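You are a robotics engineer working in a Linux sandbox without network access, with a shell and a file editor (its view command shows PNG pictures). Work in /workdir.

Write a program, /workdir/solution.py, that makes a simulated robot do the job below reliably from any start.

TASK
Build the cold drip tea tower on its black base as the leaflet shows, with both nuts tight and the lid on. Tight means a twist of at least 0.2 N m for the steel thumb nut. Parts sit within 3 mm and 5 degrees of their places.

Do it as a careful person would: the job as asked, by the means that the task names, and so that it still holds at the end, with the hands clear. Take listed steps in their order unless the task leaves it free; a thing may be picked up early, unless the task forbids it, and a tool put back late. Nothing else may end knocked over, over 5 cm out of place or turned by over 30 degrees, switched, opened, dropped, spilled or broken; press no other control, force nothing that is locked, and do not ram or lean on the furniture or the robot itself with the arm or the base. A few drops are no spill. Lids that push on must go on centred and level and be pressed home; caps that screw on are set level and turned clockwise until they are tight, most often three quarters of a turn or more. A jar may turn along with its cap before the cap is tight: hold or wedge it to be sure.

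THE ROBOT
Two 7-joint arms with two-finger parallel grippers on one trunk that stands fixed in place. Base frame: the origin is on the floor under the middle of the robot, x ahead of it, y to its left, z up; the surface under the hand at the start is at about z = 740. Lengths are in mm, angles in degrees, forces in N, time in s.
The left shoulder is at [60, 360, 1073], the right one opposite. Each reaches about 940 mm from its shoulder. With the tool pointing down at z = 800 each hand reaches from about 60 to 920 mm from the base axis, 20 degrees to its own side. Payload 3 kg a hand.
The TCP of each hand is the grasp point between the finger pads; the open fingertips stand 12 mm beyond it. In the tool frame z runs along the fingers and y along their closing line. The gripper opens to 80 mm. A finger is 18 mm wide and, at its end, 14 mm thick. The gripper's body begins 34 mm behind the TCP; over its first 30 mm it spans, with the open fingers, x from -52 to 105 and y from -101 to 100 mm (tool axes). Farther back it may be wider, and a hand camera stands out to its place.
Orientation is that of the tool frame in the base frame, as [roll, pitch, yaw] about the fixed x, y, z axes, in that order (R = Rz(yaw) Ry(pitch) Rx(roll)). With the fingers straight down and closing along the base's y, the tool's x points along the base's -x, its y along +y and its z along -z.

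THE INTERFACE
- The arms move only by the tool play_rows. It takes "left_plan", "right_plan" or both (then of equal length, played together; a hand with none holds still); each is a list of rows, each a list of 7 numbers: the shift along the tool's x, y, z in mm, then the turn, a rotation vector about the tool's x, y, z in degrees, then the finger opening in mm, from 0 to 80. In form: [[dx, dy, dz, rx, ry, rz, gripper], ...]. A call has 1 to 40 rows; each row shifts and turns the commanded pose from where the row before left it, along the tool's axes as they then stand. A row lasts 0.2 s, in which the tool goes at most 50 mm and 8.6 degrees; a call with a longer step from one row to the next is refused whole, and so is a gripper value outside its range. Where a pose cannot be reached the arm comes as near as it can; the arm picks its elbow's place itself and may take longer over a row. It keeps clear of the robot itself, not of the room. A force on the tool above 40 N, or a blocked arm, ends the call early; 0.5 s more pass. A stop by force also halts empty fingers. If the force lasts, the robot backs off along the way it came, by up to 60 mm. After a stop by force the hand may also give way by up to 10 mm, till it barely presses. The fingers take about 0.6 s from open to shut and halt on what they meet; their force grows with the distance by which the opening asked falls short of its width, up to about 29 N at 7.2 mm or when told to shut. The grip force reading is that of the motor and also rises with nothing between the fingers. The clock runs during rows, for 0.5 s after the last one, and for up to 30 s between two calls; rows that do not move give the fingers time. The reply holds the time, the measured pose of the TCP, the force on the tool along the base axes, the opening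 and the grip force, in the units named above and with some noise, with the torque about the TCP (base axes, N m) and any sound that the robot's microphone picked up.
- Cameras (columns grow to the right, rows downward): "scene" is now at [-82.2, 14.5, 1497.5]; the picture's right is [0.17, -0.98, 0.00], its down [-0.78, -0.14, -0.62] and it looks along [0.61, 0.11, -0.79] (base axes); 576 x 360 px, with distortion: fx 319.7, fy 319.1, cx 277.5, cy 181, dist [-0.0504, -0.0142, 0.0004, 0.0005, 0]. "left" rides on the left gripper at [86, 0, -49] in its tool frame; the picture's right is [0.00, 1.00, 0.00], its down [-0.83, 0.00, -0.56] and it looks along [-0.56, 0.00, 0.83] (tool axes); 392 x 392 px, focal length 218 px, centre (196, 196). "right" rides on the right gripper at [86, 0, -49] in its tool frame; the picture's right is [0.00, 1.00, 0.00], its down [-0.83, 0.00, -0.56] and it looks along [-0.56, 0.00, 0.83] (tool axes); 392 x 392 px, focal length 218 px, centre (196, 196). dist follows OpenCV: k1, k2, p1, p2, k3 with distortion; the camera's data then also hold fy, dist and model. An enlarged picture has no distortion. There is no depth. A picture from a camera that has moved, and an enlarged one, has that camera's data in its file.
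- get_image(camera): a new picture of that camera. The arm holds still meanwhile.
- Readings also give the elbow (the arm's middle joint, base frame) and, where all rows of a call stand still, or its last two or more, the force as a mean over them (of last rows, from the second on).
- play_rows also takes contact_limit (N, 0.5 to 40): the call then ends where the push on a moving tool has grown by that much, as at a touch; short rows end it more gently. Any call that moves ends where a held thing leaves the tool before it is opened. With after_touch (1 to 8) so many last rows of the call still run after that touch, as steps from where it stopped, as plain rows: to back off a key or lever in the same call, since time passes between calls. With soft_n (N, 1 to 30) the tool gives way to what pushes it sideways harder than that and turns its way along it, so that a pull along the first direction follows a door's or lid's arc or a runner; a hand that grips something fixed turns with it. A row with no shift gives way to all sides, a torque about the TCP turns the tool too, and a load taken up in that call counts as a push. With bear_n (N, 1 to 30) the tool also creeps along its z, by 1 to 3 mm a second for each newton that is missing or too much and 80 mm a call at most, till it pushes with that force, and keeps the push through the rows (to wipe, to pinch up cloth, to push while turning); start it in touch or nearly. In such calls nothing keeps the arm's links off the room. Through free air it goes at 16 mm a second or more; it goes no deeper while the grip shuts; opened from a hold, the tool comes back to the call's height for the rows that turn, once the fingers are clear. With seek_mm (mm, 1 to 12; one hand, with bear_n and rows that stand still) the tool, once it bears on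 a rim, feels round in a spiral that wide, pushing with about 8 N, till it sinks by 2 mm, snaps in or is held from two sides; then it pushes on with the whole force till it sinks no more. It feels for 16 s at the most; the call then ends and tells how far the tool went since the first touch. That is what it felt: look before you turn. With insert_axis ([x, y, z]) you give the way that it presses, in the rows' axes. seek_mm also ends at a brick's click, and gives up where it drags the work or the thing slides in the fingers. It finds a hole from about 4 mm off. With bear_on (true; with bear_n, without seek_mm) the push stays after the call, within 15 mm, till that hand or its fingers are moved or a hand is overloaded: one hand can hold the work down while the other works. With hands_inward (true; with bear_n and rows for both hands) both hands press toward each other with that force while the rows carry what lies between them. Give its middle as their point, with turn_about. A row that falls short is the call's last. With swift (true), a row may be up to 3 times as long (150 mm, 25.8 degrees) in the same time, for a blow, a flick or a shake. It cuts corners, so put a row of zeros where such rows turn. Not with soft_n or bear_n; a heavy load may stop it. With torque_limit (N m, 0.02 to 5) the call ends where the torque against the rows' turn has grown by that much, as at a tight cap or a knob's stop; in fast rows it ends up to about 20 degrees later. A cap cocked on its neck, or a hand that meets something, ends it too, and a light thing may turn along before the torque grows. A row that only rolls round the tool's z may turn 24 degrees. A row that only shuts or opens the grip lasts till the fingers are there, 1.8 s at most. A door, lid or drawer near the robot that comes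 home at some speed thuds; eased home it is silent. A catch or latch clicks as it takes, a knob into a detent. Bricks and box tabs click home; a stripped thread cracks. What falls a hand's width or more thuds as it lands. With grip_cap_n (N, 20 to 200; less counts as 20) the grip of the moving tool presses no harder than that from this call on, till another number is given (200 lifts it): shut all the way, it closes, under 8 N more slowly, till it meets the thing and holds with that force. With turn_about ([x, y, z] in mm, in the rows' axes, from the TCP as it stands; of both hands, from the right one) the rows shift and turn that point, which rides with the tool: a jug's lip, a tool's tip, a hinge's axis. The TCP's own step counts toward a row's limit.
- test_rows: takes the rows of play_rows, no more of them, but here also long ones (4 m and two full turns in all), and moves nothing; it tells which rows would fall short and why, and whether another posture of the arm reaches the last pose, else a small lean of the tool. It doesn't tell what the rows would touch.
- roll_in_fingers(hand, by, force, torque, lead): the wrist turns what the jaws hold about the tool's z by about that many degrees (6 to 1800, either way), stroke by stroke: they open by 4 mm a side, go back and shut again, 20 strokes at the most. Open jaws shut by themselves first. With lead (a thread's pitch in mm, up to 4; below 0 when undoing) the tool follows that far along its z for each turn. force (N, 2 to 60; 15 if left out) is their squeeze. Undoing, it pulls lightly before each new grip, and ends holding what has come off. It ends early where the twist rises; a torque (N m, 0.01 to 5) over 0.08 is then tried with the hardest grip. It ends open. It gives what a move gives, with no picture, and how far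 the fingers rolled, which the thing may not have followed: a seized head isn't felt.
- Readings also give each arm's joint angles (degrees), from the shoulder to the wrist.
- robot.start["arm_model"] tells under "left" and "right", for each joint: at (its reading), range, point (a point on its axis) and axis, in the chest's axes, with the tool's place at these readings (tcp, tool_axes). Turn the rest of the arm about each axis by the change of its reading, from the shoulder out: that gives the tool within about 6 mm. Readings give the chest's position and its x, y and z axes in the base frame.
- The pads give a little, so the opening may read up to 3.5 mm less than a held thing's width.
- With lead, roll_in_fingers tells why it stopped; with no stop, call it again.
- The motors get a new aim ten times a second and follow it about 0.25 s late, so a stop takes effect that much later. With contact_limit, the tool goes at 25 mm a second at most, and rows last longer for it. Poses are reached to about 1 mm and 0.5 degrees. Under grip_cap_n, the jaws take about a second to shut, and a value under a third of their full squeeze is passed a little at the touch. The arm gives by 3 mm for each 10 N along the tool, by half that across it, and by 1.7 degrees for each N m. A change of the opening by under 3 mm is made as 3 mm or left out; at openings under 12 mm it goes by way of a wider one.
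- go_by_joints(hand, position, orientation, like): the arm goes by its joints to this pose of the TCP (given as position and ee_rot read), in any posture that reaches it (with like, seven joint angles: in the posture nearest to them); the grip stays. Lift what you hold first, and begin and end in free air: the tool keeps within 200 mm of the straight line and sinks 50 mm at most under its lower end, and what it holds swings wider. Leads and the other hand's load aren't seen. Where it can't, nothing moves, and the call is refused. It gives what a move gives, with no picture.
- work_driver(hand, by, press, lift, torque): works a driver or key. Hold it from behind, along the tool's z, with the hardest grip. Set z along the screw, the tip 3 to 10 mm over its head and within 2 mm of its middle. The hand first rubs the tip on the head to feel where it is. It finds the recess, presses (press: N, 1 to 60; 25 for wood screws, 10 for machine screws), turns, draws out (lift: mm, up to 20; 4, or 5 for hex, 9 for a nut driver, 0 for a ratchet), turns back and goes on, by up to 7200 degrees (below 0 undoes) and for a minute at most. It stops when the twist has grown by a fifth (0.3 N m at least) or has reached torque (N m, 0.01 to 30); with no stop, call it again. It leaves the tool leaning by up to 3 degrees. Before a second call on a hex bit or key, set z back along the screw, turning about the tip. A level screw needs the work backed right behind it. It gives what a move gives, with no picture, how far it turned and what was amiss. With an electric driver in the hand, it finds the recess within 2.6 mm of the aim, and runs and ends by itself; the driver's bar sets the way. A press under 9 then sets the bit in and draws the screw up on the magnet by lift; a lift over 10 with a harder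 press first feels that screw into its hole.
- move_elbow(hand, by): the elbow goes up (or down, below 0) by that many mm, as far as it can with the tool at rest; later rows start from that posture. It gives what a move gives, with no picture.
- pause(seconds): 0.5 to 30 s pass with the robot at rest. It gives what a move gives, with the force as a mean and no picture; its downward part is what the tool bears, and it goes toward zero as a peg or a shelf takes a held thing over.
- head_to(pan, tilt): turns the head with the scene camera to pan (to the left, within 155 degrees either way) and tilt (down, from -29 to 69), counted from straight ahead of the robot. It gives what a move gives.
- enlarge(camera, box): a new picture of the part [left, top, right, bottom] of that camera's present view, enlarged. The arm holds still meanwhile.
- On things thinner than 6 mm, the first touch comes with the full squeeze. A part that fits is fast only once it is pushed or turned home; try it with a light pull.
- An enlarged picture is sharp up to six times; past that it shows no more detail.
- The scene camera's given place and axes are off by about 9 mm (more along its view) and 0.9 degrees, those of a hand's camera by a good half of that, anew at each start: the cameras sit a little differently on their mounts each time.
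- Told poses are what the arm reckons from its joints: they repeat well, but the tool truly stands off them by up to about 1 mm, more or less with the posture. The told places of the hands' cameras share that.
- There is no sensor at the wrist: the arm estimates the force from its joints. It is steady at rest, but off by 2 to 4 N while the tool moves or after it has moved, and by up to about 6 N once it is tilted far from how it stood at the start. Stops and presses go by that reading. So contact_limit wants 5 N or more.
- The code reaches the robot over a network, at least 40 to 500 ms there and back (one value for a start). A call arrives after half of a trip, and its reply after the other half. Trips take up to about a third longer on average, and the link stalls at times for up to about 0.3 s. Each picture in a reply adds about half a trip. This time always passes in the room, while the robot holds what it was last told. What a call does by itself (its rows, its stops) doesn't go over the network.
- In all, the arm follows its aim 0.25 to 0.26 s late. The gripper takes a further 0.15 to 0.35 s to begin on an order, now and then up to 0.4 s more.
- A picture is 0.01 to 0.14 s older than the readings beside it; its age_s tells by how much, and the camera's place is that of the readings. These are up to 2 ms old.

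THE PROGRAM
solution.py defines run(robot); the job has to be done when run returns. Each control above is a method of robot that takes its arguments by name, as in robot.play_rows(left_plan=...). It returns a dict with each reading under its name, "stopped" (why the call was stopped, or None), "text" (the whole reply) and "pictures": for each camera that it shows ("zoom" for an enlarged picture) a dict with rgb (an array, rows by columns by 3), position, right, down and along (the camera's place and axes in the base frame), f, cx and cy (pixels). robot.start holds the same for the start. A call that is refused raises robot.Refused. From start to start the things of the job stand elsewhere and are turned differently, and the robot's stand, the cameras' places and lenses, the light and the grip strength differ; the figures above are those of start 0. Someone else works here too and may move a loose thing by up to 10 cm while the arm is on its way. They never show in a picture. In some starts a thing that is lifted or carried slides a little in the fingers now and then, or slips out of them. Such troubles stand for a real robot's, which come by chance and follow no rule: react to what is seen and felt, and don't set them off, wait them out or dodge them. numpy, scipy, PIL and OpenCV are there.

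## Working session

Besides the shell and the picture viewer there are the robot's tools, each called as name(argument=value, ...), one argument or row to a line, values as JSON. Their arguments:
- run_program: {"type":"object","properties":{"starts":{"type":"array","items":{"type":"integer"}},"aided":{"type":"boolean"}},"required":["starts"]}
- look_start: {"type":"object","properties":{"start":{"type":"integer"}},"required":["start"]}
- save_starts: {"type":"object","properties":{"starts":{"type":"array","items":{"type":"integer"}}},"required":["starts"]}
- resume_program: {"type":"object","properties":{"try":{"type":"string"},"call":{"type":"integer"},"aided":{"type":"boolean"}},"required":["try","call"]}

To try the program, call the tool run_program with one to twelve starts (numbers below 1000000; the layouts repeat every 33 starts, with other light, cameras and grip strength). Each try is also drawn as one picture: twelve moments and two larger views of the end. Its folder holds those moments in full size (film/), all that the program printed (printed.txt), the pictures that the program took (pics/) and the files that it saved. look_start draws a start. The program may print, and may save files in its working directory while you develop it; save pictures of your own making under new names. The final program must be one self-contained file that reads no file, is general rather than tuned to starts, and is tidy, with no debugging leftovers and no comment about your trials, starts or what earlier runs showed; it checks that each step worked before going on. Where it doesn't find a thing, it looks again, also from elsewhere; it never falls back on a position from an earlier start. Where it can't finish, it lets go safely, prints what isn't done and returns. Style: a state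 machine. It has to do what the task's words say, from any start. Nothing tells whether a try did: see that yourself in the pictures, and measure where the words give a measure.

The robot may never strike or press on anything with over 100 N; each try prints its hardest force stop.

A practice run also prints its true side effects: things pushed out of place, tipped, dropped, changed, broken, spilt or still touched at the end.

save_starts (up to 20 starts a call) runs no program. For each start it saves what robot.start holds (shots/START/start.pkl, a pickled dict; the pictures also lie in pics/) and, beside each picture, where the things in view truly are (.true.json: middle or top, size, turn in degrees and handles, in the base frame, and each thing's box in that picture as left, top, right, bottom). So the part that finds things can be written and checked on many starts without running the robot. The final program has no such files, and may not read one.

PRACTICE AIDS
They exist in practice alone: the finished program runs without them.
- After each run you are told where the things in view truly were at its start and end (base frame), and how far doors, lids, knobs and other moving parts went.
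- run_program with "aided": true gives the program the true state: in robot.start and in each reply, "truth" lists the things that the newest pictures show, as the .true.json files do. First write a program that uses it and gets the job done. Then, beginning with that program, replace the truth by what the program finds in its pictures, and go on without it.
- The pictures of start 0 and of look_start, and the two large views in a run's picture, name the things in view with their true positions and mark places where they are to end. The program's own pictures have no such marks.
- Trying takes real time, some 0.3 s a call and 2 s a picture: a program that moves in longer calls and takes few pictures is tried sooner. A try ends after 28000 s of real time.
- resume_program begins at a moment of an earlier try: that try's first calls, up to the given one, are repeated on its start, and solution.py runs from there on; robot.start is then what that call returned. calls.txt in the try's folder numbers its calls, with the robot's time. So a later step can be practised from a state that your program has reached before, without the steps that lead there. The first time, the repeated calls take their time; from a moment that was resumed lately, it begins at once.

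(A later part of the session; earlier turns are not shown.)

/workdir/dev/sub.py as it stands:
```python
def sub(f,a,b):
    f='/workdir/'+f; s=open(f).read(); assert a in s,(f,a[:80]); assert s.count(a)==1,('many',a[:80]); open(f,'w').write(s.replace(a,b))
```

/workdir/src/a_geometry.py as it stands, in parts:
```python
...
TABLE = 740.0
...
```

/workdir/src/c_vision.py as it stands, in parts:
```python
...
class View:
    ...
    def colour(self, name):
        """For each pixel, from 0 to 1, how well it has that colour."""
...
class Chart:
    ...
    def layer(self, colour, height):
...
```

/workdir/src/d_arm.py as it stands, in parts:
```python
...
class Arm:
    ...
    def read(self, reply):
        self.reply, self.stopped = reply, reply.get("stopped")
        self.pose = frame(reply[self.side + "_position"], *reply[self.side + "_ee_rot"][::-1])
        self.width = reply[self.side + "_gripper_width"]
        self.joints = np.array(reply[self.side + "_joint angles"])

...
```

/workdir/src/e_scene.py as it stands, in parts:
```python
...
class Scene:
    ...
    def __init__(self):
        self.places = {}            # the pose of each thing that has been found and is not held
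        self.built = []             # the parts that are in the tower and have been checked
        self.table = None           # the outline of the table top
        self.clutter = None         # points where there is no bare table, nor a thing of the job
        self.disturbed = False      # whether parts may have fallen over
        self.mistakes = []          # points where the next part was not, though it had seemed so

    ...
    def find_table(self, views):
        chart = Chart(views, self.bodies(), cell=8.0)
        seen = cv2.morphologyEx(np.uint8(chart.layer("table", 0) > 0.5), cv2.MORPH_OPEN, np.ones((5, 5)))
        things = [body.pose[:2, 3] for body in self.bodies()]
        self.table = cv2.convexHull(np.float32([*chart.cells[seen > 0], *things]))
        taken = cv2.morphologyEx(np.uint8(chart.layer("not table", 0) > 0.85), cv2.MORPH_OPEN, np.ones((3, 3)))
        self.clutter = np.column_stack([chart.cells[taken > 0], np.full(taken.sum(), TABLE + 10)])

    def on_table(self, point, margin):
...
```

```bash
cd /workdir && cat src/c_vision.py
```

```text
# ---------------------------------------------------------------------------------------------
# Pictures
# ---------------------------------------------------------------------------------------------

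# A colour is a stretch in (log red/green, log blue/green) counted from the table's own colour,
# with a tolerance, and a range of log brightness counted from the table's.
COLOURS = {
    "table": ((0.0, 0.0), (0.01, -0.01), 0.035, (-0.9, 0.4)),
    "amber": ((0.56, -0.45), (0.80, -1.30), 0.12, (-1.6, 0.4)),
    "green": ((-0.28, -0.33), (-0.45, -0.50), 0.12, (-1.4, 0.3)),
    "blue": ((-0.12, 0.25), (-0.34, 0.42), 0.09, (-1.2, 0.4)),
    "walnut": ((0.20, 0.01), (0.50, -0.28), 0.08, (-1.3, 0.1)),
    "pale": ((0.14, -0.17), (0.23, -0.38), 0.055, (-0.35, 0.8)),
    "brass": ((0.08, -0.15), (0.35, -1.10), 0.11, (-1.3, 1.0)),
    "steel": ((0.075, 0.04), (0.0, 0.18), 0.035, (-0.5, 1.2)),
    "paper": ((0.075, 0.03), (0.11, 0.02), 0.04, (-0.5, 0.8)),
    "black": ((0.05, 0.10), (0.12, 0.03), 0.06, (-2.5, -0.45)),
}
TABLE_TINT = (0.01, -0.19)

Marks = namedtuple("Marks", "points planes noise worth")


def sample(image, pixels):
    """The image at pixel coordinates (whose whole numbers are pixel corners); 0 outside it."""
    flat = (pixels.reshape(-1, 2) - 0.5).astype(np.float32)
    padded = np.zeros((len(flat) // 256 + 1, 256, 2), np.float32)
    padded.reshape(-1, 2)[:len(flat)] = flat
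    values = cv2.remap(image, padded, None, cv2.INTER_LINEAR, borderMode=cv2.BORDER_CONSTANT)
    return values.reshape(-1, *image.shape[2:])[:len(flat)].reshape(*pixels.shape[:-1], *image.shape[2:])


class Camera:
    """A camera's calibration: how its true pose and colours differ from the told ones."""

    def __init__(self):
        self.mount = np.eye(4)      # the true pose in the frame of the told one
        self.offsets = []           # of the told pose from the one that the tool's readings give
        self.tints = [TABLE_TINT]

    def nominal_pose(self, told):
        if not self.offsets:
            return told
        offset = np.median(self.offsets, axis=0)
        return pose_of(told[:3, 3] - offset[:3], rotation(-offset[3:]) @ told[:3, :3])


class View:
    """One picture, with its geometry, its colours and its edges."""

    def __init__(self, picture, camera):
        self.rgb, self.camera = picture["rgb"], camera
        axes = np.array([picture["right"], picture["down"], picture["along"]], float).T
        self.told = pose_of(picture["position"], Rotation.from_matrix(axes).as_matrix())
        self.focal = np.array([picture["f"], picture.get("fy", picture["f"])])
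        self.centre = np.array([picture["cx"], picture["cy"]])
        self.radial = picture.get("dist", (0, 0))[:2]
        self.size = np.array(self.rgb.shape[1::-1])
        self.riders = []            # bodies that ride with the camera, in its nominal frame
        self.cache = {}
        self.place()

    def place(self):
        self.nominal = self.camera.nominal_pose(self.told)
        self.pose = self.nominal @ self.camera.mount
        self.eye = self.pose[:3, 3]

    def blockers(self, bodies):
        return [Body(body.shape, self.nominal @ body.pose) for body in self.riders] + list(bodies)

    def project(self, points):
        local = (points - self.eye) @ self.pose[:3, :3]
        flat = local[..., :2] / np.maximum(local[..., 2:], 1.0)
        if any(self.radial):
            square = np.minimum((flat ** 2).sum(-1, keepdims=True), 2.0)
            flat = flat * (1 + self.radial[0] * square + self.radial[1] * square ** 2)
        return np.clip(self.centre + self.focal * flat, -2e4, 2e4)

    def contains(self, pixels, border=0.0):
        return ((pixels > border) & (pixels < self.size - border)).all(-1)

    def grain(self, points):
        """The width of a pixel at these points."""
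        return (points - self.eye) @ self.pose[:3, 2] / self.focal[0]

    def tones(self):
        """Tint and brightness of each pixel, counted from those of the table."""
        logs = np.log(cv2.GaussianBlur(self.rgb.astype(np.float32), (0, 0), 0.8) + 4)
        tones = np.dstack([logs[..., 0] - logs[..., 1], logs[..., 2] - logs[..., 1], logs.mean(2)])
        pixels = tones[::3, ::3].reshape(-1, 3)
        pixels = pixels[pixels[:, 2] > 4.2]
        known = self.camera.tints[1:]
        tint = np.median(known or self.camera.tints, axis=0)
        if len(known) < 3:
            near = pixels[length(pixels[:, :2] - tint) < 0.11]
            greenest = near[near[:, 0] <= np.percentile(near[:, 0], 30)] if len(near) > 50 else near
            tint = np.median(greenest[:, :2], axis=0) if len(greenest) else tint
        for _ in range(4):
            table = pixels[length(pixels[:, :2] - tint) < 0.03]
            if len(table) < 0.08 * self.size.prod() / 9:
                return tones - np.float32([*np.median(known or self.camera.tints, axis=0), 4.8])
            tint = table[:, :2].mean(0)
        self.camera.tints.append(tint)
        return tones - np.float32([*tint, np.median(table[:, 2])])

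    def colour(self, name):
        """For each pixel, from 0 to 1, how well it has that colour."""
        if name not in self.cache:
            light = self.tones[..., 2]
            if name == "hole":
                self.cache[name] = np.clip((cv2.dilate(light, np.ones((9, 9))) - light - 0.3) / 0.6, 0, 1)
            elif name == "not table":
                self.cache[name] = 1 - self.colour("table")
            elif name == "edge":
                self.cache[name] = np.clip(length(np.dstack(self.slopes(0.9))) / 8 - 0.5, 0, 1)
            else:
                start, end, tolerance, (darkest, brightest) = COLOURS[name]
                tint, along = self.tones[..., :2] - start, np.subtract(end, start)
                share = np.clip(tint @ along / (along @ along), 0, 1)
                miss = length(tint - share[..., None] * along) / tolerance
                miss += np.maximum(0, np.maximum(darkest - light, light - brightest)) / 0.15
                self.cache[name] = np.exp(-miss ** 3 / 2).astype(np.float32)
        return self.cache[name]

    def slopes(self, blur):
        """The three channels' gradients along the picture's x and y."""
        smooth = cv2.GaussianBlur(self.rgb.astype(np.float32), (0, 0), blur)
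        return [cv2.Sobel(smooth, cv2.CV_32F, dx, 1 - dx, scale=blur / 8) for dx in (1, 0)]

    def directions(self, blur):
        """For each pixel, the edge's direction as a doubled angle, weighted from 0 to 1."""
        gx, gy = self.slopes(max(0.7, blur / 2))
        xx, yy, xy = (gx * gx).sum(2), (gy * gy).sum(2), (gx * gy).sum(2)
        doubled = np.dstack([xx - yy, 2 * xy]) / (xx + yy + 9.0)[..., None]
        return cv2.GaussianBlur(doubled, (0, 0), max(0.5, blur / 2))

    def outline(self, body, others):
        """The body's edge points that this picture should show, with their normals in it."""
        points, tangents = outline_of(body, self.eye, self.blockers(others))
        pixels = self.project(points)
        seen = self.contains(pixels, 3)
        along = unit(self.project(points[seen] + 0.01 * tangents[seen]) - pixels[seen])
        return points[seen], np.stack([-along[:, 1], along[:, 0]], 1)

    def share(self, body, others):
        """How much of the body's outline this picture should show, from 0 to 1."""
        if not self.contains(self.project(body.pose[:3, 3]), -100):
            return 0.0
        return len(self.outline(body, others)[0]) / len(outline_of(body, self.eye, [])[0])

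    def marks(self, body, others, reach):
        """The picture's edges within reach of the body's outline, and how many were looked for.

        Each mark is a point of the body and the plane through the eye, in the camera's axes,
        in which the picture shows it.  Marks are worth more where few edges run their way.
        """
        points, normals = self.outline(body, others)
        if len(points) < 5:
            return Marks(np.zeros((0, 3)), np.zeros((0, 3)), np.zeros(0), np.zeros(0)), 0
        if "slopes" not in self.cache:
            self.cache["slopes"] = self.slopes(0.9)
        grain, pixels = self.grain(points), self.project(points)
        width = np.maximum(reach / grain, 1.5)[:, None]
        steps = np.linspace(-1.3, 1.3, 2 * int(min(width.max() * 2, 40)) + 5)
        probes = pixels[:, None] + (width * steps)[..., None] * normals[:, None]
        gx, gy = (sample(image, probes) for image in self.cache["slopes"])
        nx, ny = normals[:, None, :1], normals[:, None, 1:]
        across, along = length(gx * nx + gy * ny), length(gy * nx - gx * ny)
        peak = (across[:, 1:-1] >= across[:, 2:]) & (across[:, 1:-1] > across[:, :-2])
        peak &= (across > 1.5 * along + 1.2)[:, 1:-1]
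        merit = peak * np.sqrt(across[:, 1:-1]) * np.exp(-0.5 * steps[1:-1] ** 2)
        rows, best = np.arange(len(points)), merit.argmax(1) + 1
        a, b, c = (across[rows, best + shift] for shift in (-1, 0, 1))
        fine = np.clip(0.5 * (a - c) / np.minimum(a - 2 * b + c, -1e-6), -1, 1)
        found = pixels + normals * width * (steps[best] + fine * (steps[1] - steps[0]))[:, None]
        rays = (found - self.centre) / self.focal
        planes = unit(np.column_stack([normals, -(normals * rays).sum(1)]))
        good = (merit.max(1) > 0) & self.contains(found, 2)
        noise = np.hypot(0.3 * grain, 0.08) * np.sqrt(1 + 16 / np.maximum(b, 1) ** 2)
        worth = (normals @ np.linalg.inv(normals.T @ normals / len(points) + 0.05 * np.eye(2)) * normals).sum(1)
        own = apply(inverse(body.pose), points)
        return Marks(own[good], planes[good], noise[good], 0.55 * worth[good]), len(points)

    def free_mask(self, others):
        """1 where none of the other bodies covers the picture."""
        mask = np.ones(self.rgb.shape[:2], np.float32)
        for body in self.blockers(others):
            for hull in body.shape.hulls:
                corners = apply(body.pose, hull)
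                corners = corners[self.grain(corners) > 0.02]
                if len(corners) > 2:
                    cv2.fillConvexPoly(mask, cv2.convexHull(self.project(corners).astype(np.int32)), 0.0)
        return cv2.erode(mask, np.ones((7, 7)))


# ---------------------------------------------------------------------------------------------
# Measuring a thing by its outline
# ---------------------------------------------------------------------------------------------

Fit = namedtuple("Fit", "pose quality")
Sighting = namedtuple("Sighting", "view marks weight")


def misses(marks, view, pose):
    """How far each mark's point lies off its plane, and how that changes as the body moves."""
    planes = marks.planes @ view.pose[:3, :3].T
    miss = ((apply(pose, marks.points) - view.eye) * planes).sum(1)
    local = planes @ pose[:3, :3]
    return miss, np.hstack([local, np.radians(np.cross(marks.points, local))])


def trust(marks, miss, reach):
    """The marks' weights: stray ones count little, and neighbours share their errors."""
    scale = np.maximum(reach / 3, 1.5 * marks.noise)
    return 1 / (marks.noise ** 2 * (1 + (miss / scale) ** 2) ** 2 * 4)


def refine(views, body, others, slack, reaches=(2.0, 1.2, 0.7), prior=None):
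    """Fits a body's pose to the pictures.

    slack is a 6 x 6 matrix whose columns are the motions, in the body's own axes, by which it
    is likely to be off the prior pose.  The quality is the share of its outline that was seen.
    """
    prior = body.pose if prior is None else prior
    pose = body.pose
    for reach in reaches:
        found = [view.marks(Body(body.shape, pose), others, reach) for view in views]
        for _ in range(4):
            away = inverse(prior) @ pose
            state = np.linalg.pinv(slack) @ np.r_[away[:3, 3], rotation_vector(away[:3, :3])]
            normal, pull = np.eye(6), -state
            for view, (marks, _) in zip(views, found):
                miss, change = misses(marks, view, pose)
                change, weight = change @ slack, trust(marks, miss, reach)
                normal += change.T @ (change * weight[:, None])
                pull -= change.T @ (miss * weight)
            pose = pose @ motion(slack @ np.linalg.solve(normal, pull))
    hits = sum(marks.worth[abs(misses(marks, view, pose)[0]) < 0.25 + 2 * marks.noise].sum()
               for view, (marks, _) in zip(views, found))
    return Fit(pose, hits / max(30, sum(count for _, count in found)))


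def search(views, shape, poses, offsets, others, step):
    """The best match of the outline among all these poses moved by all these offsets."""
    fields = []
    for view in views:
        grain = view.grain(poses[0][:3, 3])
        fields.append(view.directions(min(12.0, 0.7 * step / max(grain, 0.01))))
    best = Fit(poses[0], -1.0)
    for pose in poses:
        total, count = np.zeros(len(offsets)), 0
        for view, field in zip(views, fields):
            points, normals = view.outline(Body(shape, pose), others)
            stride = len(points) // 160 + 1
            points, (nx, ny) = points[::stride], normals[::stride].T
            if len(points):
                seen = sample(field, view.project(points + offsets[:, None]))
                total += seen[..., 0] @ (nx * nx - ny * ny) + seen[..., 1] @ (2 * nx * ny)
                count += len(points)
        if total.max() / max(count, 20) > best.quality:
            best = Fit(shifted(pose, offsets[total.argmax()]), total.max() / max(count, 20))
    return best


def resting_slack(shape, pose, side=5.0, height=0.4, turn=3.0, tilt=0.03):
    """The slack of a thing that rests on something level."""
    to_own = np.kron(np.eye(2), pose[:3, :3].T)
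    turns = shape.symmetry is not None or posture(pose) == 1
    return to_own @ np.diag([side, side, height, tilt, tilt, turn if turns else 0.0])


def measure(views, body, others, reach=6.0, turn=6.0):
    """Looks for a resting body within reach of where it is thought to be, and measures it."""
    shape, pose = body
    if posture(pose) == 1 or shape.symmetry in (180, 360):
        yaws = span(turn, 1.5)
    else:
        yaws = span((shape.symmetry or 0) / 2, 5.0)
    step = max(1.0, reach / 9)
    offsets = grid(span(reach, step), span(reach, step), [0])
    rough = search(views, shape, [turned_by(pose, yaw) for yaw in yaws], offsets, others, step).pose
    return refine(views, Body(shape, rough), others, resting_slack(shape, rough),
                  (1.6 * step, 1.1 * step, 0.7))


def shown(views, body, others, share=0.6):
    """Whether one of the pictures should show that share of the body's outline."""
    return any(view.share(body, others) > share for view in views)


def clearest(views, body, others, count):
    """The pictures that show most of the body, and show it largest."""
    merits = [view.share(body, others) ** 2 / max(view.grain(body.pose[:3, 3]), 0.2) for view in views]
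    return [views[index] for index in np.argsort(merits)[::-1][:count] if merits[index] > 0]


def measure_fallen(views, shape, point, others, reach=27.0):
    """For each way in which the shape can rest, its best fit near the point."""
    views, fits = clearest(views, Body(shape, frame(point)), others, 4), []
    offsets = grid(span(reach, 3.0), span(reach, 3.0), [0])
    for angle in shape.leans if views else ():
        lies = 0 < angle < 180
        yaws = np.arange(0, 180, 7.5) if lies or shape.symmetry == 180 else [0.0]
        for flip in (0, 180) if lies else (0,):
            poses = [frame(point, flip + yaw) @ shape.resting(angle) for yaw in yaws]
            rough = search(views, shape, poses, offsets, others, 3.0).pose
            fits.append(measure(views, Body(shape, rough), others, 4.0))
    return [fit for fit in fits if shown(views, Body(shape, fit.pose), others)
            and overlap(Body(shape, fit.pose), others) < 3]


def measure_held(view, load):
    """Measures the pose, in the tool's frame, of a body in the fingers; it may have slid."""
    shape, held = load
    turn, offset = held[:3, :3].T, held[:3, 3]
    to_own = np.block([[turn, turn @ np.radians(np.cross(np.eye(3), offset)).T], [0 * turn, turn]])

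    def fitted(pose, slide):
        slack = to_own @ np.diag([slide, 0.5, slide, 0.4, slide, 0.6])
        return refine([view], Body(shape, pose), [], slack, (1.8, 1.1, 0.7))

    best = fitted(view.tool @ held, 0.6)
    for aside, swing, step in ((5, 12, 1.0), (16, 64, 1.5)):
        offsets = grid(span(aside, step), [0], np.arange(-aside, 14 + aside, step)) @ view.tool[:3, :3].T
        poses = [view.tool @ frame(pitch=pitch) @ held for pitch in span(swing, 3 * step)]
        fit = fitted(search([view], shape, poses, offsets, [], step).pose, 3.0)
        best = fit if fit.quality > best.quality + 0.06 else best
        if best.quality > 0.6:
            break
    return Fit(inverse(view.tool) @ best.pose, best.quality)


def colour_match(views, body, others=()):
    """How well the body's own colours show where it is thought to be, from 0 to 1."""
    total, weights = 0.0, 1e-6
    for view in views:
        mask = view.free_mask(others)
        for colour, points, weight in body.shape.patches:
            if colour != "hole" and (weight > 0) != (colour == "table"):
                pixels = view.project(apply(body.pose, points))
                free = sample(mask, pixels)
                total += weight * (sample(view.colour(colour), pixels) * free).mean()
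                weights += max(weight, 0) * free.mean()
    return total / weights


def sight_base(view, guess, reach):
    """Fits the bare base to one picture of a camera whose mount is not yet known."""
    poses = [guess @ frame(yaw=yaw) for yaw in span(6, 2.0)]
    pose = search([view], ROUGH_BASE, poses, grid(span(reach, 2.5), span(reach, 2.5), span(10, 5.0)), [], 2.5).pose
    slack = np.diag([8.0, 8.0, 8.0, 1.0, 1.0, 3.0])
    pose = refine([view], Body(ROUGH_BASE, pose), [], slack, (6.0, 4.0, 2.5)).pose
    fit = refine([view], Body(SHAPES["base"], pose), [], slack, (2.0, 1.2, 0.8))
    marks = view.marks(Body(SHAPES["base"], fit.pose), [], 0.8)[0]
    return fit, Sighting(view, marks, trust(marks, misses(marks, view, fit.pose)[0], 0.8))


def calibrate(camera, sightings, base):
    """Finds the camera's mount from its sightings of the base.

    Returns the base's pose, and the median miss in the sighting that agrees least.
    """
    spread = np.array([8.0, 8.0, 8.0, 0.8, 0.8, 0.8, 50.0, 50.0, 10.0])
    for _ in range(6):
        state = np.r_[camera.mount[:3, 3], rotation_vector(camera.mount[:3, :3]), 0, 0, 0]
        normal, pull, worst = np.diag(spread ** -2), -state / spread ** 2, 0.0
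        for view, marks, weight in sightings:
            view.place()
            miss, change = misses(marks, view, base)
            local = apply(inverse(view.pose) @ base, marks.points)
            own = -np.hstack([marks.planes, np.radians(np.cross(local, marks.planes))])
            # The arm's own error differs a little from view to view; it is solved for and dropped.
            columns = np.hstack([own, change[:, [0, 1, 5]], own * [0.25, 0.25, 0.25, 0.04, 0.04, 0.04]])
            block, side = columns.T @ (columns * weight[:, None]), -columns.T @ (miss * weight)
            gain = block[:9, 9:] @ np.linalg.inv(block[9:, 9:] + np.eye(6))
            normal += block[:9, :9] - gain @ block[9:, :9]
            pull += side[:9] - gain @ side[9:]
            worst = max(worst, float(np.median(abs(miss))))
        step = np.linalg.solve(normal, pull)
        camera.mount = camera.mount @ motion(step[:6])
        base = base @ frame((step[6], step[7], 0), step[8])
    return base, worst


# ---------------------------------------------------------------------------------------------
# Finding things by their colours
# ---------------------------------------------------------------------------------------------

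class Chart:
    """The colours that some pictures show at each height over a stretch of the table."""

    def __init__(self, views, others, low=(170, -560), high=(1080, 640), cell=2.0):
        self.views, self.cell, self.low = views, cell, np.array(low, float)
        xs, ys = np.arange(low[0], high[0], cell), np.arange(low[1], high[1], cell)
        self.cells = grid(xs, ys).reshape(len(xs), len(ys), 2)
        self.masks = [view.free_mask(others) for view in views]
        self.layers = {}

    def layer(self, colour, height):
        if (colour, height) not in self.layers:
            points = np.dstack([self.cells, np.full(self.cells.shape[:2], TABLE + height)])
            total = 0.0
            for view, mask in zip(self.views, self.masks):
                total += sample(np.dstack([view.colour(colour) * mask, mask]), view.project(points))
            self.layers[colour, height] = total[..., 0] / np.maximum(total[..., 1], 0.5)
        return self.layers[colour, height]

    def scores(self, patches):
        score = 0.0
        for colour, points, weight in patches:
            half = int(abs(points[:, :2]).max() / self.cell) + 1
            kernel = np.zeros((2 * half + 1, 2 * half + 1), np.float32)
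            np.add.at(kernel, tuple(np.rint(points[:, :2] / self.cell).astype(int).T + half), 1 / len(points))
            layer = self.layer(colour, int(round(points[:, 2].mean() / 2)) * 2)
            score += weight * cv2.filter2D(layer, -1, kernel, borderType=cv2.BORDER_CONSTANT)
        return score / sum(weight for _, _, weight in patches if weight > 0)

    def peaks(self, score, count, allowed, least):
        """The indices of the best few cells that lie apart from each other."""
        score = np.where(allowed(self.cells), score, -1) if allowed else score.copy()
        for _ in range(count):
            index = np.unravel_index(score.argmax(), score.shape)
            if score[index] > least:
                yield index
            score[length(self.cells - self.cells[index]) < 30] = -1

    def candidates(self, shape, count, allowed=None):
        """The places where the colours of the standing shape match best, as fits."""
        yaws = np.arange(0, shape.symmetry, 6.0) if (shape.symmetry or 0) > 30 else [0.0]
        scores = np.dstack([self.scores([(colour, apply(frame(yaw=yaw), points), weight)
                                         for colour, points, weight in shape.patches]) for yaw in yaws])
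        return [Fit(frame([*self.cells[index], TABLE], yaws[scores[index].argmax()]), scores[index].max())
                for index in self.peaks(scores.max(2), count, allowed, 0.15)]

    def blobs(self, shape, count, allowed=None):
        """The points of the table where the shape's colour shows, with bare table around it."""
        height = min(shape.middle[2], abs(shape.corners[:, 0]).max()) * 0.7
        inside = self.scores([(shape.colour, disc(0.7 * shape.radius, height), 1.0)])
        around = self.scores([("table", disc(shape.radius + 25, height, shape.radius + 10), 1.0)])
        return [np.array([*self.cells[index], TABLE])
                for index in self.peaks(inside * (0.1 + around), count, allowed, 0.03)]
```

```bash
cd /workdir && python3 - <<'E'
exec(open('/workdir/dev/sub.py').read())
sub('src/c_vision.py','''            elif name == "not table":
                self.cache[name] = 1 - self.colour("table")
''','')
sub('src/e_scene.py','''        self.clutter = None         # points where there is no bare table, nor a thing of the job
''','')
sub('src/e_scene.py','''        taken = cv2.morphologyEx(np.uint8(chart.layer("not table", 0) > 0.85), cv2.MORPH_OPEN, np.ones((3, 3)))
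        self.clutter = np.column_stack([chart.cells[taken > 0], np.full(taken.sum(), TABLE + 10)])
''','')
E
diff src/f_planner.py dev/attic/src_with_rake/f_planner.py | head -5; sed -n '/def choose/,$p' src/f_planner.py; cat src/a_geometry.py; cat build.py
```

```text
11a12,13
> # From the pose tool, a held shelf goes straight along the vector way and pushes a part with its side.
> Stroke = namedtuple("Stroke", "tool way merit")
15a18,19
> NEAR = 830.0                # a part that is no farther from a shoulder gains nothing by a stroke
    def choose(self, step):
        """How to take the part, and whether it can go straight into the tower."""
        shape, pose, seaters = *self.scene.body(step.part), self.seaters(step)
        if not seaters:
            raise Trouble("neither hand has room to put the part into the tower")
        useful = self.useful_picks(step, pose, seaters)
        if useful and not posture(pose):
            return useful[0], True
        choices = itertools.product(self.arms, grips_for(step.part, pose), [0.0])
        for picks, worst in ((useful, posture(pose) - 1), (self.picks(step, pose, choices), posture(pose))):
            for pick in picks[:6]:
                load = Body(shape, inverse(pick.pose) @ shape.aligned(pose, pick.pose))
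                rest = self.relay(step, pick.arm, load, pick.grip.opening, seaters)
                if rest and rest.useful and posture(rest.pose) <= worst:
                    return pick, False
        self.failed.clear()
        raise Trouble("neither hand can get at the part")
"""Builds the cold drip tea tower in the order of its leaflet.

The job is a state machine (class Builder).  Parts are found by colour, measured by fitting
their outlines to the hand cameras' pictures, and moved along paths that are checked against a
model of both the arm and the things on the table.  Lengths are in mm, angles in degrees.
"""
import enum
import functools
import itertools
from collections import Counter, namedtuple

import cv2
import numpy as np
from scipy.spatial.transform import Rotation

TABLE = 740.0
UP = np.array([0.0, 0.0, 1.0])


class Trouble(Exception):
    """A step did not work as it should."""


# ---------------------------------------------------------------------------------------------
# Poses: 4 x 4 matrices
# ---------------------------------------------------------------------------------------------

def rotation(vector):
    return Rotation.from_rotvec(vector, degrees=True).as_matrix()


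def rotation_vector(matrix):
    return Rotation.from_matrix(matrix).as_rotvec(degrees=True)


def pose_of(position, axes):
    pose = np.zeros(np.shape(position)[:-1] + (4, 4))
    pose[..., :3, :3], pose[..., :3, 3], pose[..., 3, 3] = axes, position, 1
    return pose


def frame(position=(0, 0, 0), yaw=0.0, pitch=0.0, roll=0.0):
    return pose_of(position, Rotation.from_euler("xyz", [roll, pitch, yaw], degrees=True).as_matrix())


def inverse(pose):
    return pose_of(-pose[:3, :3].T @ pose[:3, 3], pose[:3, :3].T)


def apply(pose, points):
    return np.asarray(points) @ pose[:3, :3].T + pose[:3, 3]


def shifted(pose, offset):
    return pose_of(pose[..., :3, 3] + offset, pose[..., :3, :3])


def motion(six):
    """The pose made of a shift (the first three numbers) and a rotation vector."""
    return pose_of(six[:3], rotation(six[3:]))


def length(vectors):
    return np.linalg.norm(vectors, axis=-1)


def unit(vectors):
    return vectors / np.maximum(length(vectors), 1e-9)[..., None]


def bearing(vector):
    return float(np.degrees(np.arctan2(vector[1], vector[0])))


def wrapped(angle, period=360.0):
    return (angle + period / 2) % period - period / 2


def lean(pose):
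    """The angle between a pose's z axis and the vertical."""
    return float(np.degrees(np.arccos(np.clip(pose[2, 2], -1, 1))))


def apart(first, second):
    """The distance and the angle between two poses."""
    between = inverse(first) @ second
    return float(length(between[:3, 3])), float(length(rotation_vector(between[:3, :3])))


def posture(pose):
    """0 for a thing that stands, 1 for one that lies, 2 for one that is upside down."""
    return int(lean(pose) > 10) + int(lean(pose) > 170)


def turned_by(pose, yaw):
    """The pose turned about the vertical through its origin."""
    return pose_of(pose[:3, 3], rotation(yaw * UP) @ pose[:3, :3])


def span(reach, step):
    count = int(reach / step)
    return np.arange(-count, count + 1) * step


def grid(*axes):
    return np.stack(np.meshgrid(*axes, indexing="ij"), -1).reshape(-1, len(axes)).astype(float)


POINTING_DOWN = frame(pitch=180)


def tool_pose(position, yaw, tilt=0.0):
    """Fingers down, with the camera looking towards yaw; tilt leans the fingers that way."""
    return frame(position, yaw, -tilt) @ POINTING_DOWN


def way_out(tools):
    """The steepest direction in which each finger stays in its own plane."""
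    return unit(UP - tools[..., 2:3, 1] * tools[..., :3, 1])


def backed(tools, way):
    return shifted(tools, np.asarray(way)[..., None] * way_out(tools))


"""python3 build.py [final] [quiet] [stop=state:part] [resume=runs/NNN_startS/sXXXX_state.pkl] [exp=file]"""
import sys,glob,pickle,re
opt=dict((a.split('=',1)+[1])[:2] for a in sys.argv[1:])
src='\n\n'.join(open(f).read().strip('\n')+'\n' for f in sorted(glob.glob('/workdir/src/*.py')))
if 'final' not in opt:
    res=None
    if 'resume' in opt:
        d=pickle.load(open(opt['resume'],'rb')); n=int(re.search(r'start(\d+)',opt['resume']).group(1))
        s=pickle.load(open(f'/workdir/shots/{n%33}/start.pkl','rb')); s.pop('pictures'); d['start']=s; res=pickle.dumps(d)
    src+=f"\nVERBOSE={'quiet' not in opt}\nSTOP_AT={tuple(opt['stop'].replace('+',' ').split(':')) if 'stop' in opt else None}\nRESUME={res!r}\n"
    src+=f"DROP={opt['drop'].split(',') if 'drop' in opt else []}\nDROP_TILT={opt.get('tilt',20)}\n"
    src+=open('/workdir/dev/hooks.py').read()
    if 'exp' in opt: src+=open(opt['exp']).read()
open('/workdir/solution.py','w').write(src); compile(src,'solution.py','exec'); print(len(src.split('\n')),'lines')
```

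```bash
cd /workdir && cat src/d_arm.py
```

```text
# ---------------------------------------------------------------------------------------------
# The arms
# ---------------------------------------------------------------------------------------------

CAMERA_MOUNT = frame((86.0, 0.0, -49.2), yaw=90.0, roll=-34.17)
CAMERA_FOCAL, CAMERA_SIZE = 218.3, 392
ELBOW_STRAIGHT = 27.0
TOUCH = 6.0                 # the force, in N, that counts as a touch
ROOM = 22.0                 # the gap that a travelling arm keeps where it can
SELF_MARGIN = 30.0
# Spheres that cover the forearm: how far back from the wrist, how far aside, and the radius.
FOREARM = ((0, -8, 50), (0, 25, 50), (0, 60, 51), (0, 92, 50), (45, 92, 48), (90, 85, 46), (135, 70, 48),
           (175, 40, 58), (215, 15, 62), (255, 0, 62), (300, 0, 62), (345, 0, 62))

Leg = namedtuple("Leg", "stops gap")


class Chain:
    """An arm's joints: which poses it reaches, and where its links then are."""

    def __init__(self, start, side):
        model = start["arm_model"][side]
        chest = pose_of(start["chest position"], np.transpose(start["chest axes"]))
        self.points = apply(chest, model["point"])
        self.axes = unit(np.array(model["axis"]) @ chest[:3, :3].T)
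        self.tool = chest @ pose_of(model["tcp"], np.transpose(model["tool_axes"]))
        self.at, self.limits = np.array(model["at"]), np.array(model["range"], float)
        self.limits[3, 0] = ELBOW_STRAIGHT + 3
        self.shoulder, self.sense = self.points[0], np.sign(self.axes[0, 2])
        self.middle_twist = -self.sense * self.limits[6].mean()

    def forward(self, joints):
        """The tool's poses, and each joint's point and axis."""
        turn, shift = np.tile(np.eye(3), (len(joints), 1, 1)), np.zeros((len(joints), 3))
        points, axes = [], []
        for point, axis, angle in zip(self.points, self.axes, (joints - self.at).T):
            points.append(turn @ point + shift)
            axes.append(turn @ axis)
            turn = turn @ rotation(angle[:, None] * axis)
            shift = points[-1] - turn @ point
        return pose_of(shift, turn) @ self.tool, np.stack(points, 1), np.stack(axes, 1)

    def coordinates(self, poses):
        """Tool poses as bearing, radius and height from the shoulder, wrist twist and two leans."""
        offset = poses[:, :3, 3] - self.shoulder
        azimuth = np.degrees(np.arctan2(offset[:, 1], offset[:, 0]))
        turn = poses[:, :3, :3] @ POINTING_DOWN[:3, :3].T
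        leans = unit(np.cross(turn[:, 2], UP)) * np.degrees(np.arccos(np.clip(turn[:, 2, 2:], -1, 1)))
        level = turn @ rotation(-leans)
        yaw = np.degrees(np.arctan2(level[:, 1, 0], level[:, 0, 0]))
        twist = self.middle_twist + wrapped(yaw - azimuth - self.middle_twist)
        return np.column_stack([azimuth, length(offset[:, :2]), poses[:, 2, 3], twist, leans[:, :2]])

    def poses(self, coordinates):
        azimuth, radius, z, twist, lean_x, lean_y = np.transpose(coordinates)
        x = self.shoulder[0] + radius * np.cos(np.radians(azimuth))
        y = self.shoulder[1] + radius * np.sin(np.radians(azimuth))
        turn = rotation((azimuth + twist)[:, None] * UP) @ rotation(np.column_stack([lean_x, lean_y, 0 * z]))
        return pose_of(np.column_stack([x, y, z]), turn @ POINTING_DOWN[:3, :3])

    def between(self, first, last, pace):
        """Tool poses, one for each row, that lead from one pose to another and come to rest."""
        start, end = self.coordinates(np.array([first, last]))
        change = end - start
        way = length(np.array([np.radians(change[0]) * max(start[1], end[1]), change[1], change[2]]))
        turn = abs(change[0] + change[3]) + length(change[4:])
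        count = int(1.5 * max(way / pace, turn / 8)) + 1
        time = np.minimum(np.arange(1, count + 2)[:, None] / count, 1)
        return self.poses(start + time ** 2 * (3 - 2 * time) * change)

    def solve(self, poses):
        """Joint angles with the elbow up, and how far they are from their limits (below 0: beyond)."""
        coordinates, free = self.coordinates(poses), [0, 1, 3, 4, 5, 6]
        joints = np.tile([0.0, 10.0, 0.0, 110.0, 0.0, 60.0, 0.0], (len(poses), 1))
        joints[:, 0], joints[:, 6] = self.sense * coordinates[:, 0], -self.sense * coordinates[:, 3]
        for _ in range(16):
            tools, points, axes = self.forward(joints)
            turn = rotation_vector(poses[:, :3, :3] @ tools[:, :3, :3].transpose(0, 2, 1))
            error = np.hstack([poses[:, :3, 3] - tools[:, :3, 3], 200 * np.radians(turn)])
            change = np.concatenate([np.cross(axes, tools[:, None, :3, 3] - points), 200 * axes], 2)[:, free]
            normal = change @ change.transpose(0, 2, 1) + 20 * np.eye(6)
            step = np.degrees(np.linalg.solve(normal, change @ error[..., None])[..., 0])
            joints[:, free] += step / np.maximum(1, abs(step).max(1, keepdims=True) / 25)
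            joints[:, 3] = np.maximum(joints[:, 3], ELBOW_STRAIGHT + 2)
        ease = np.minimum(joints - self.limits[:, 0], self.limits[:, 1] - joints).min(1)
        return joints, np.where(length(error) < 1, ease, -length(error))

    def spheres(self, joints):
        """The tool's poses, and spheres (x, y, z, radius) that cover the arm from elbow to wrist."""
        tools, points, axes = self.forward(joints)
        elbow, wrist, inwards = points[:, 3], points[:, 4], self.sense * axes[:, 5]
        forearm = unit(axes[:, 4] * np.sign(((elbow - wrist) * axes[:, 4]).sum(1, keepdims=True)))
        balls = [(wrist + back * forearm + aside * inwards, radius) for back, aside, radius in FOREARM]
        balls += [(elbow, 85)] + [(tools[:, :3, 3] - back * tools[:, :3, 2], 48) for back in (180, 210, 245)]
        balls.append(((balls[0][0] + balls[-2][0]) / 2, 48))
        balls = [np.column_stack([centre, np.full(len(centre), radius)]) for centre, radius in balls]
        return tools, np.stack(balls, 1)

    def cloud(self, joints):
        """The arm and its hand in one posture, with the margin by which the other arm keeps off."""
        tools, balls = self.spheres(joints[None])
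        column = [[*self.shoulder - drop * UP, 100] for drop in range(-70, 350, 70)]
        return np.vstack([balls[0], cloud_of([Body(PALM, tools[0])]), column]) + [0, 0, 0, SELF_MARGIN]

    def gaps(self, joints, cloud, opening, load=None):
        """For each posture, the least gap to the cloud and, but for the fingers, to the table."""
        gaps = []
        for pose, balls in zip(*self.spheres(joints)):
            local = apply(inverse(pose), cloud[:, :3])
            near = length(local - [0, 0, -50]) < 220 + cloud[:, 3]
            local, radii = local[near], cloud[near, 3]
            high = cloud[cloud[:, 2] + cloud[:, 3] > balls[:, 2].min() - 120]
            found = [lowest(pose, PALM.corners) - TABLE, PALM.distance(local) - radii,
                     finger_shape(round(opening)).distance(local) - radii,
                     length(high[:, None, :3] - balls[:, :3]) - high[:, 3:] - balls[:, 3]]
            if load:
                found += [load.shape.distance(apply(inverse(load.pose), local)) - radii,
                          lowest(pose, corners_of(load)) - TABLE]
            gaps.append(min(values.min(initial=60) for values in found))
        return np.array(gaps)


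class Arm:
    """One arm with its gripper and its camera."""

    def __init__(self, robot, side):
        self.robot, self.side = robot, side
        self.chain, self.camera = Chain(robot.start, side), Camera()
        self.outwards = np.sign(self.chain.shoulder[1])
        self.home = tool_pose((340, 525 * self.outwards, 1220), 0)
        self.stowed = self.chain.cloud(self.chain.solve(self.home[None])[0][0])
        self.opening = 80.0         # the commanded opening
        self.load = None            # the held body, in the tool's frame
        self.read(robot.start)
        self.aim = self.pose        # the commanded pose, from which rows are counted

    def read(self, reply):
        self.reply, self.stopped = reply, reply.get("stopped")
        self.pose = frame(reply[self.side + "_position"], *reply[self.side + "_ee_rot"][::-1])
        self.width = reply[self.side + "_gripper_width"]
        self.joints = np.array(reply[self.side + "_joint angles"])

    def check_load(self):
        if self.load and (self.width < self.opening + 3 or "left the tool" in (self.stopped or "")):
            self.load = None
            raise Trouble("the part has left the fingers")

    @property
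    def held(self):
        """The held body where it now is."""
        return Body(self.load.shape, self.pose @ self.load.pose)

    def corners(self):
        """Of the hand and its load, in the tool's frame."""
        loads = [corners_of(self.load)] if self.load else []
        return np.vstack([PALM.corners, finger_shape(round(self.width)).corners, *loads])

    # ----- short moves, by rows

    def play(self, poses, **options):
        """Plays a row for each pose, and tells whether all of them ran."""
        for first in range(0, len(poses), 40):
            rows, aim = [], self.aim
            for pose in poses[first:first + 40]:
                step, aim = inverse(aim) @ pose, pose
                rows.append(np.r_[step[:3, 3], rotation_vector(step[:3, :3]), self.opening].tolist())
            self.read(self.robot.play_rows(**{self.side + "_plan": rows}, **options))
            distance, angle = apart(aim, self.pose)
            self.aim = self.pose if self.stopped or distance > 3 or angle > 1 else aim
            self.check_load()
            if self.stopped or distance > 15 or angle > 5:
                return False
        return True

    def refresh(self):
        """Takes new readings; they tell whether the load is still there."""
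        self.play([self.aim])

    def glide(self, goal, pace, **options):
        return self.play(self.chain.between(self.aim, goal, pace), **options)

    def go(self, goal, pace=40.0):
        if not self.glide(goal, pace):
            raise Trouble(f"the {self.side} arm was stopped ({self.stopped or 'out of reach'})")

    def rise(self, way, pace=25.0):
        self.go(shifted(self.aim, way * UP), pace)

    def steer(self, goal, point=(0, 0, 0), tolerance=0.4, tries=4):
        """Corrects the pose in small steps till a point that rides on the tool is where it belongs."""
        for attempt in range(tries):
            error = apply(goal, point) - apply(self.pose, point)
            turn = rotation_vector(goal[:3, :3] @ self.pose[:3, :3].T)
            if length(error * [1, 1, 0.3]) < tolerance and length(turn) < 1.1 * tolerance:
                break
            gain = 0.9 if attempt == 0 and length(error) > 1.5 else 0.6
            axes = rotation(gain * turn * (length(turn) > 0.5 * tolerance)) @ self.aim[:3, :3]
            nearer = pose_of(apply(self.aim, point) + gain * error - axes @ point, axes)
            if not self.glide(nearer, 4.0, contact_limit=TOUCH):
                break

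    def lower(self, stretches, limit=TOUCH, up=UP):
        """Goes down by stretches of (way, way in a row), and tells whether it touched something."""
        steps = [way / np.ceil(way / pace) for way, pace in stretches if way > 0
                 for _ in range(int(np.ceil(way / pace)))]
        return not self.play([shifted(self.aim, -way * up) for way in np.cumsum(steps)], contact_limit=limit)

    def feel_in(self):
        """Feels around under a light push till the load sinks on."""
        self.play([self.aim] * 2, bear_n=TOUCH, seek_mm=2.0)
        self.aim = self.pose

    # ----- long moves, by the joints

    def leg(self, start, end, cloud, floor=0.0, first=None):
        """The stops between two sets of coordinates, and the least gap on the way through them."""
        change = abs(end - start)
        count = int(max(change[0] / 50, change[1:3].max() / 260, length(change[4:]) / 55)) + 2
        poses = self.chain.poses(np.linspace(start, end, count))
        joints, ease = self.chain.solve(poses)
        if first is not None:
            joints[0], ease[0] = first, 0
        if ease.min() < 0:
            return Leg([], -np.inf)
        path = np.vstack([np.linspace(a, b, int(max(abs(b - a) / [2, 2, 2, 2, 5, 5, 8])) + 2)
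                          for a, b in zip(joints, joints[1:])])
        if lowest(self.chain.forward(path)[0], self.corners()).min() < floor:
            return Leg([], -np.inf)
        gaps = self.chain.gaps(path, cloud, self.width, self.load)
        # A leg out of a tight place is as good as it can be if it gets no tighter.
        gap = ROOM if not floor and gaps.min() > gaps[0] - 1 else gaps.min()
        return Leg(list(zip(poses, joints)), min(gap, ROOM))

    def exits(self, place, height, cloud, first=None):
        """The two best legs from a place up to a height, each with the coordinates of its end."""
        ends = [(place[0], np.clip(place[1], 330, radius), height, place[3], *share * place[4:].round(1))
                for share, radius in itertools.product((1, 0), (900, 740, 620, 500))]
        legs = [(self.leg(place, end, cloud, first=first), end) for end in np.array([*dict.fromkeys(ends)])]
        return sorted((entry for entry in legs if entry[0].gap > 3), key=lambda entry: -entry[0].gap)[:2]

    def route(self, goal, cloud, floor):
        """The stops of the lowest way to the goal that is in reach and has room all along."""
        start, end = self.chain.coordinates(np.array([self.pose, goal]))
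        best = Leg([], 3.0)
        for height in max(start[2], end[2]) + np.array([0, 40, 80, 130, 190, 260, 340]):
            exits = self.exits(start, height, cloud, self.joints), self.exits(end, height, cloud)
            for (up, over_start), (down, over_end) in itertools.product(*exits):
                over = self.leg(over_start, over_end, cloud, floor)
                gap = min(up.gap, over.gap, down.gap)
                if gap > best.gap:
                    best = Leg(up.stops[1:] + over.stops[1:] + down.stops[-2::-1], gap)
                if best.gap >= ROOM:
                    return best.stops
        if not best.stops:
            raise Trouble(f"the {self.side} arm has no free way")
        return best.stops

    def travel(self, goal, cloud, floor):
        """Goes to the goal; on the level part of the way, hand and load stay over the floor."""
        for pose, joints in self.route(goal, cloud, floor):
            if max(apart(self.aim, pose)) > 1.5:
                self.swing(pose, joints)

    def swing(self, pose, joints, splits=3):
        """Goes to the pose by the joints; a way that the robot refuses is asked for in halves."""
        angles = Rotation.from_matrix(pose[:3, :3]).as_euler("xyz", degrees=True)
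        try:
            self.read(self.robot.go_by_joints(hand=self.side, position=pose[:3, 3].tolist(),
                                              orientation=angles.tolist(), like=joints.tolist()))
        except self.robot.Refused:
            if not splits:
                raise
            halfway = (self.joints + joints) / 2
            self.swing(self.chain.forward(halfway[None])[0][0], halfway, splits - 1)
            self.swing(pose, joints, splits - 1)
            return
        arrived = not self.stopped and apart(self.pose, pose)[0] < 5
        self.aim = pose if arrived else self.pose
        self.check_load()
        if not arrived:
            raise Trouble(f"the {self.side} arm was stopped on its way ({self.stopped})")

    # ----- the fingers and the camera

    def set_fingers(self, opening):
        self.opening = float(np.clip(opening, 0, 80))
        self.refresh()

    def take(self, load, width):
        """Shuts the fingers on a body of that width, and tells whether they hold it."""
        self.set_fingers(width + 0.5)
        self.set_fingers(width - 12)
        if -7 < self.width - width < 3:
            self.load = load
        return self.load is not None

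    def let_go(self, opening):
        self.load = None
        self.set_fingers(min(opening, self.width + 3.5))
        self.set_fingers(opening)

    def screw(self, torque, pitch):
        """Turns on what the fingers hold, and tells whether it has got that tight."""
        self.load = None
        self.read(self.robot.roll_in_fingers(hand=self.side, by=1800, force=15, torque=torque, lead=pitch))
        self.aim, self.opening = self.pose, self.width
        return "torque asked for" in (self.stopped or "")

    def unwind(self):
        """Rolls the hand where it is till its wrist is well inside its range."""
        twist, sense = self.joints[6], np.sign(self.chain.axes[6] @ self.chain.tool[:3, 2])
        turn = sense * (np.clip(twist, *self.chain.limits[6] + [70, -70]) - twist)
        self.play([self.aim @ frame(yaw=yaw) for yaw in np.linspace(0, turn, int(abs(turn) / 7) + 1)[1:]])

    def frame_around(self, points):
        """The part of the camera's picture that just holds the points; None for all of it."""
        local = apply(inverse(self.pose @ CAMERA_MOUNT @ self.camera.mount), points)
        pixels = CAMERA_SIZE / 2 + CAMERA_FOCAL * local[:, :2] / np.maximum(local[:, 2:], 1)
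        pixels = np.clip(pixels, 0, CAMERA_SIZE)
        side = int(np.clip(1.1 * np.ptp(pixels, axis=0).max() + 8, 66, CAMERA_SIZE))
        left, top = np.clip((pixels.min(0) + pixels.max(0) - side) / 2, 0, CAMERA_SIZE - side).astype(int)
        return (left, top, left + side, top + side) if side < 0.9 * CAMERA_SIZE else None

    def look(self, box=None):
        """A picture from the hand's camera, or of a part of its view."""
        if box is None:
            picture = self.robot.get_image(camera=self.side)["pictures"][self.side]
        else:
            picture = self.robot.enlarge(camera=self.side, box=[*map(int, box)])["pictures"]["zoom"]
        view, expected = View(picture, self.camera), self.pose @ CAMERA_MOUNT
        self.camera.offsets.append(np.r_[view.told[:3, 3] - expected[:3, 3],
                                         rotation_vector(view.told[:3, :3] @ expected[:3, :3].T)])
        view.place()
        view.tool = view.nominal @ inverse(CAMERA_MOUNT)
        hand = (HOUSING, finger_shape(round(self.width)))
        view.riders = [Body(shape, inverse(CAMERA_MOUNT)) for shape in hand]
        return view

    def look_at(self, *bodies):
        return self.look(self.frame_around(corners_of(*bodies)))
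```

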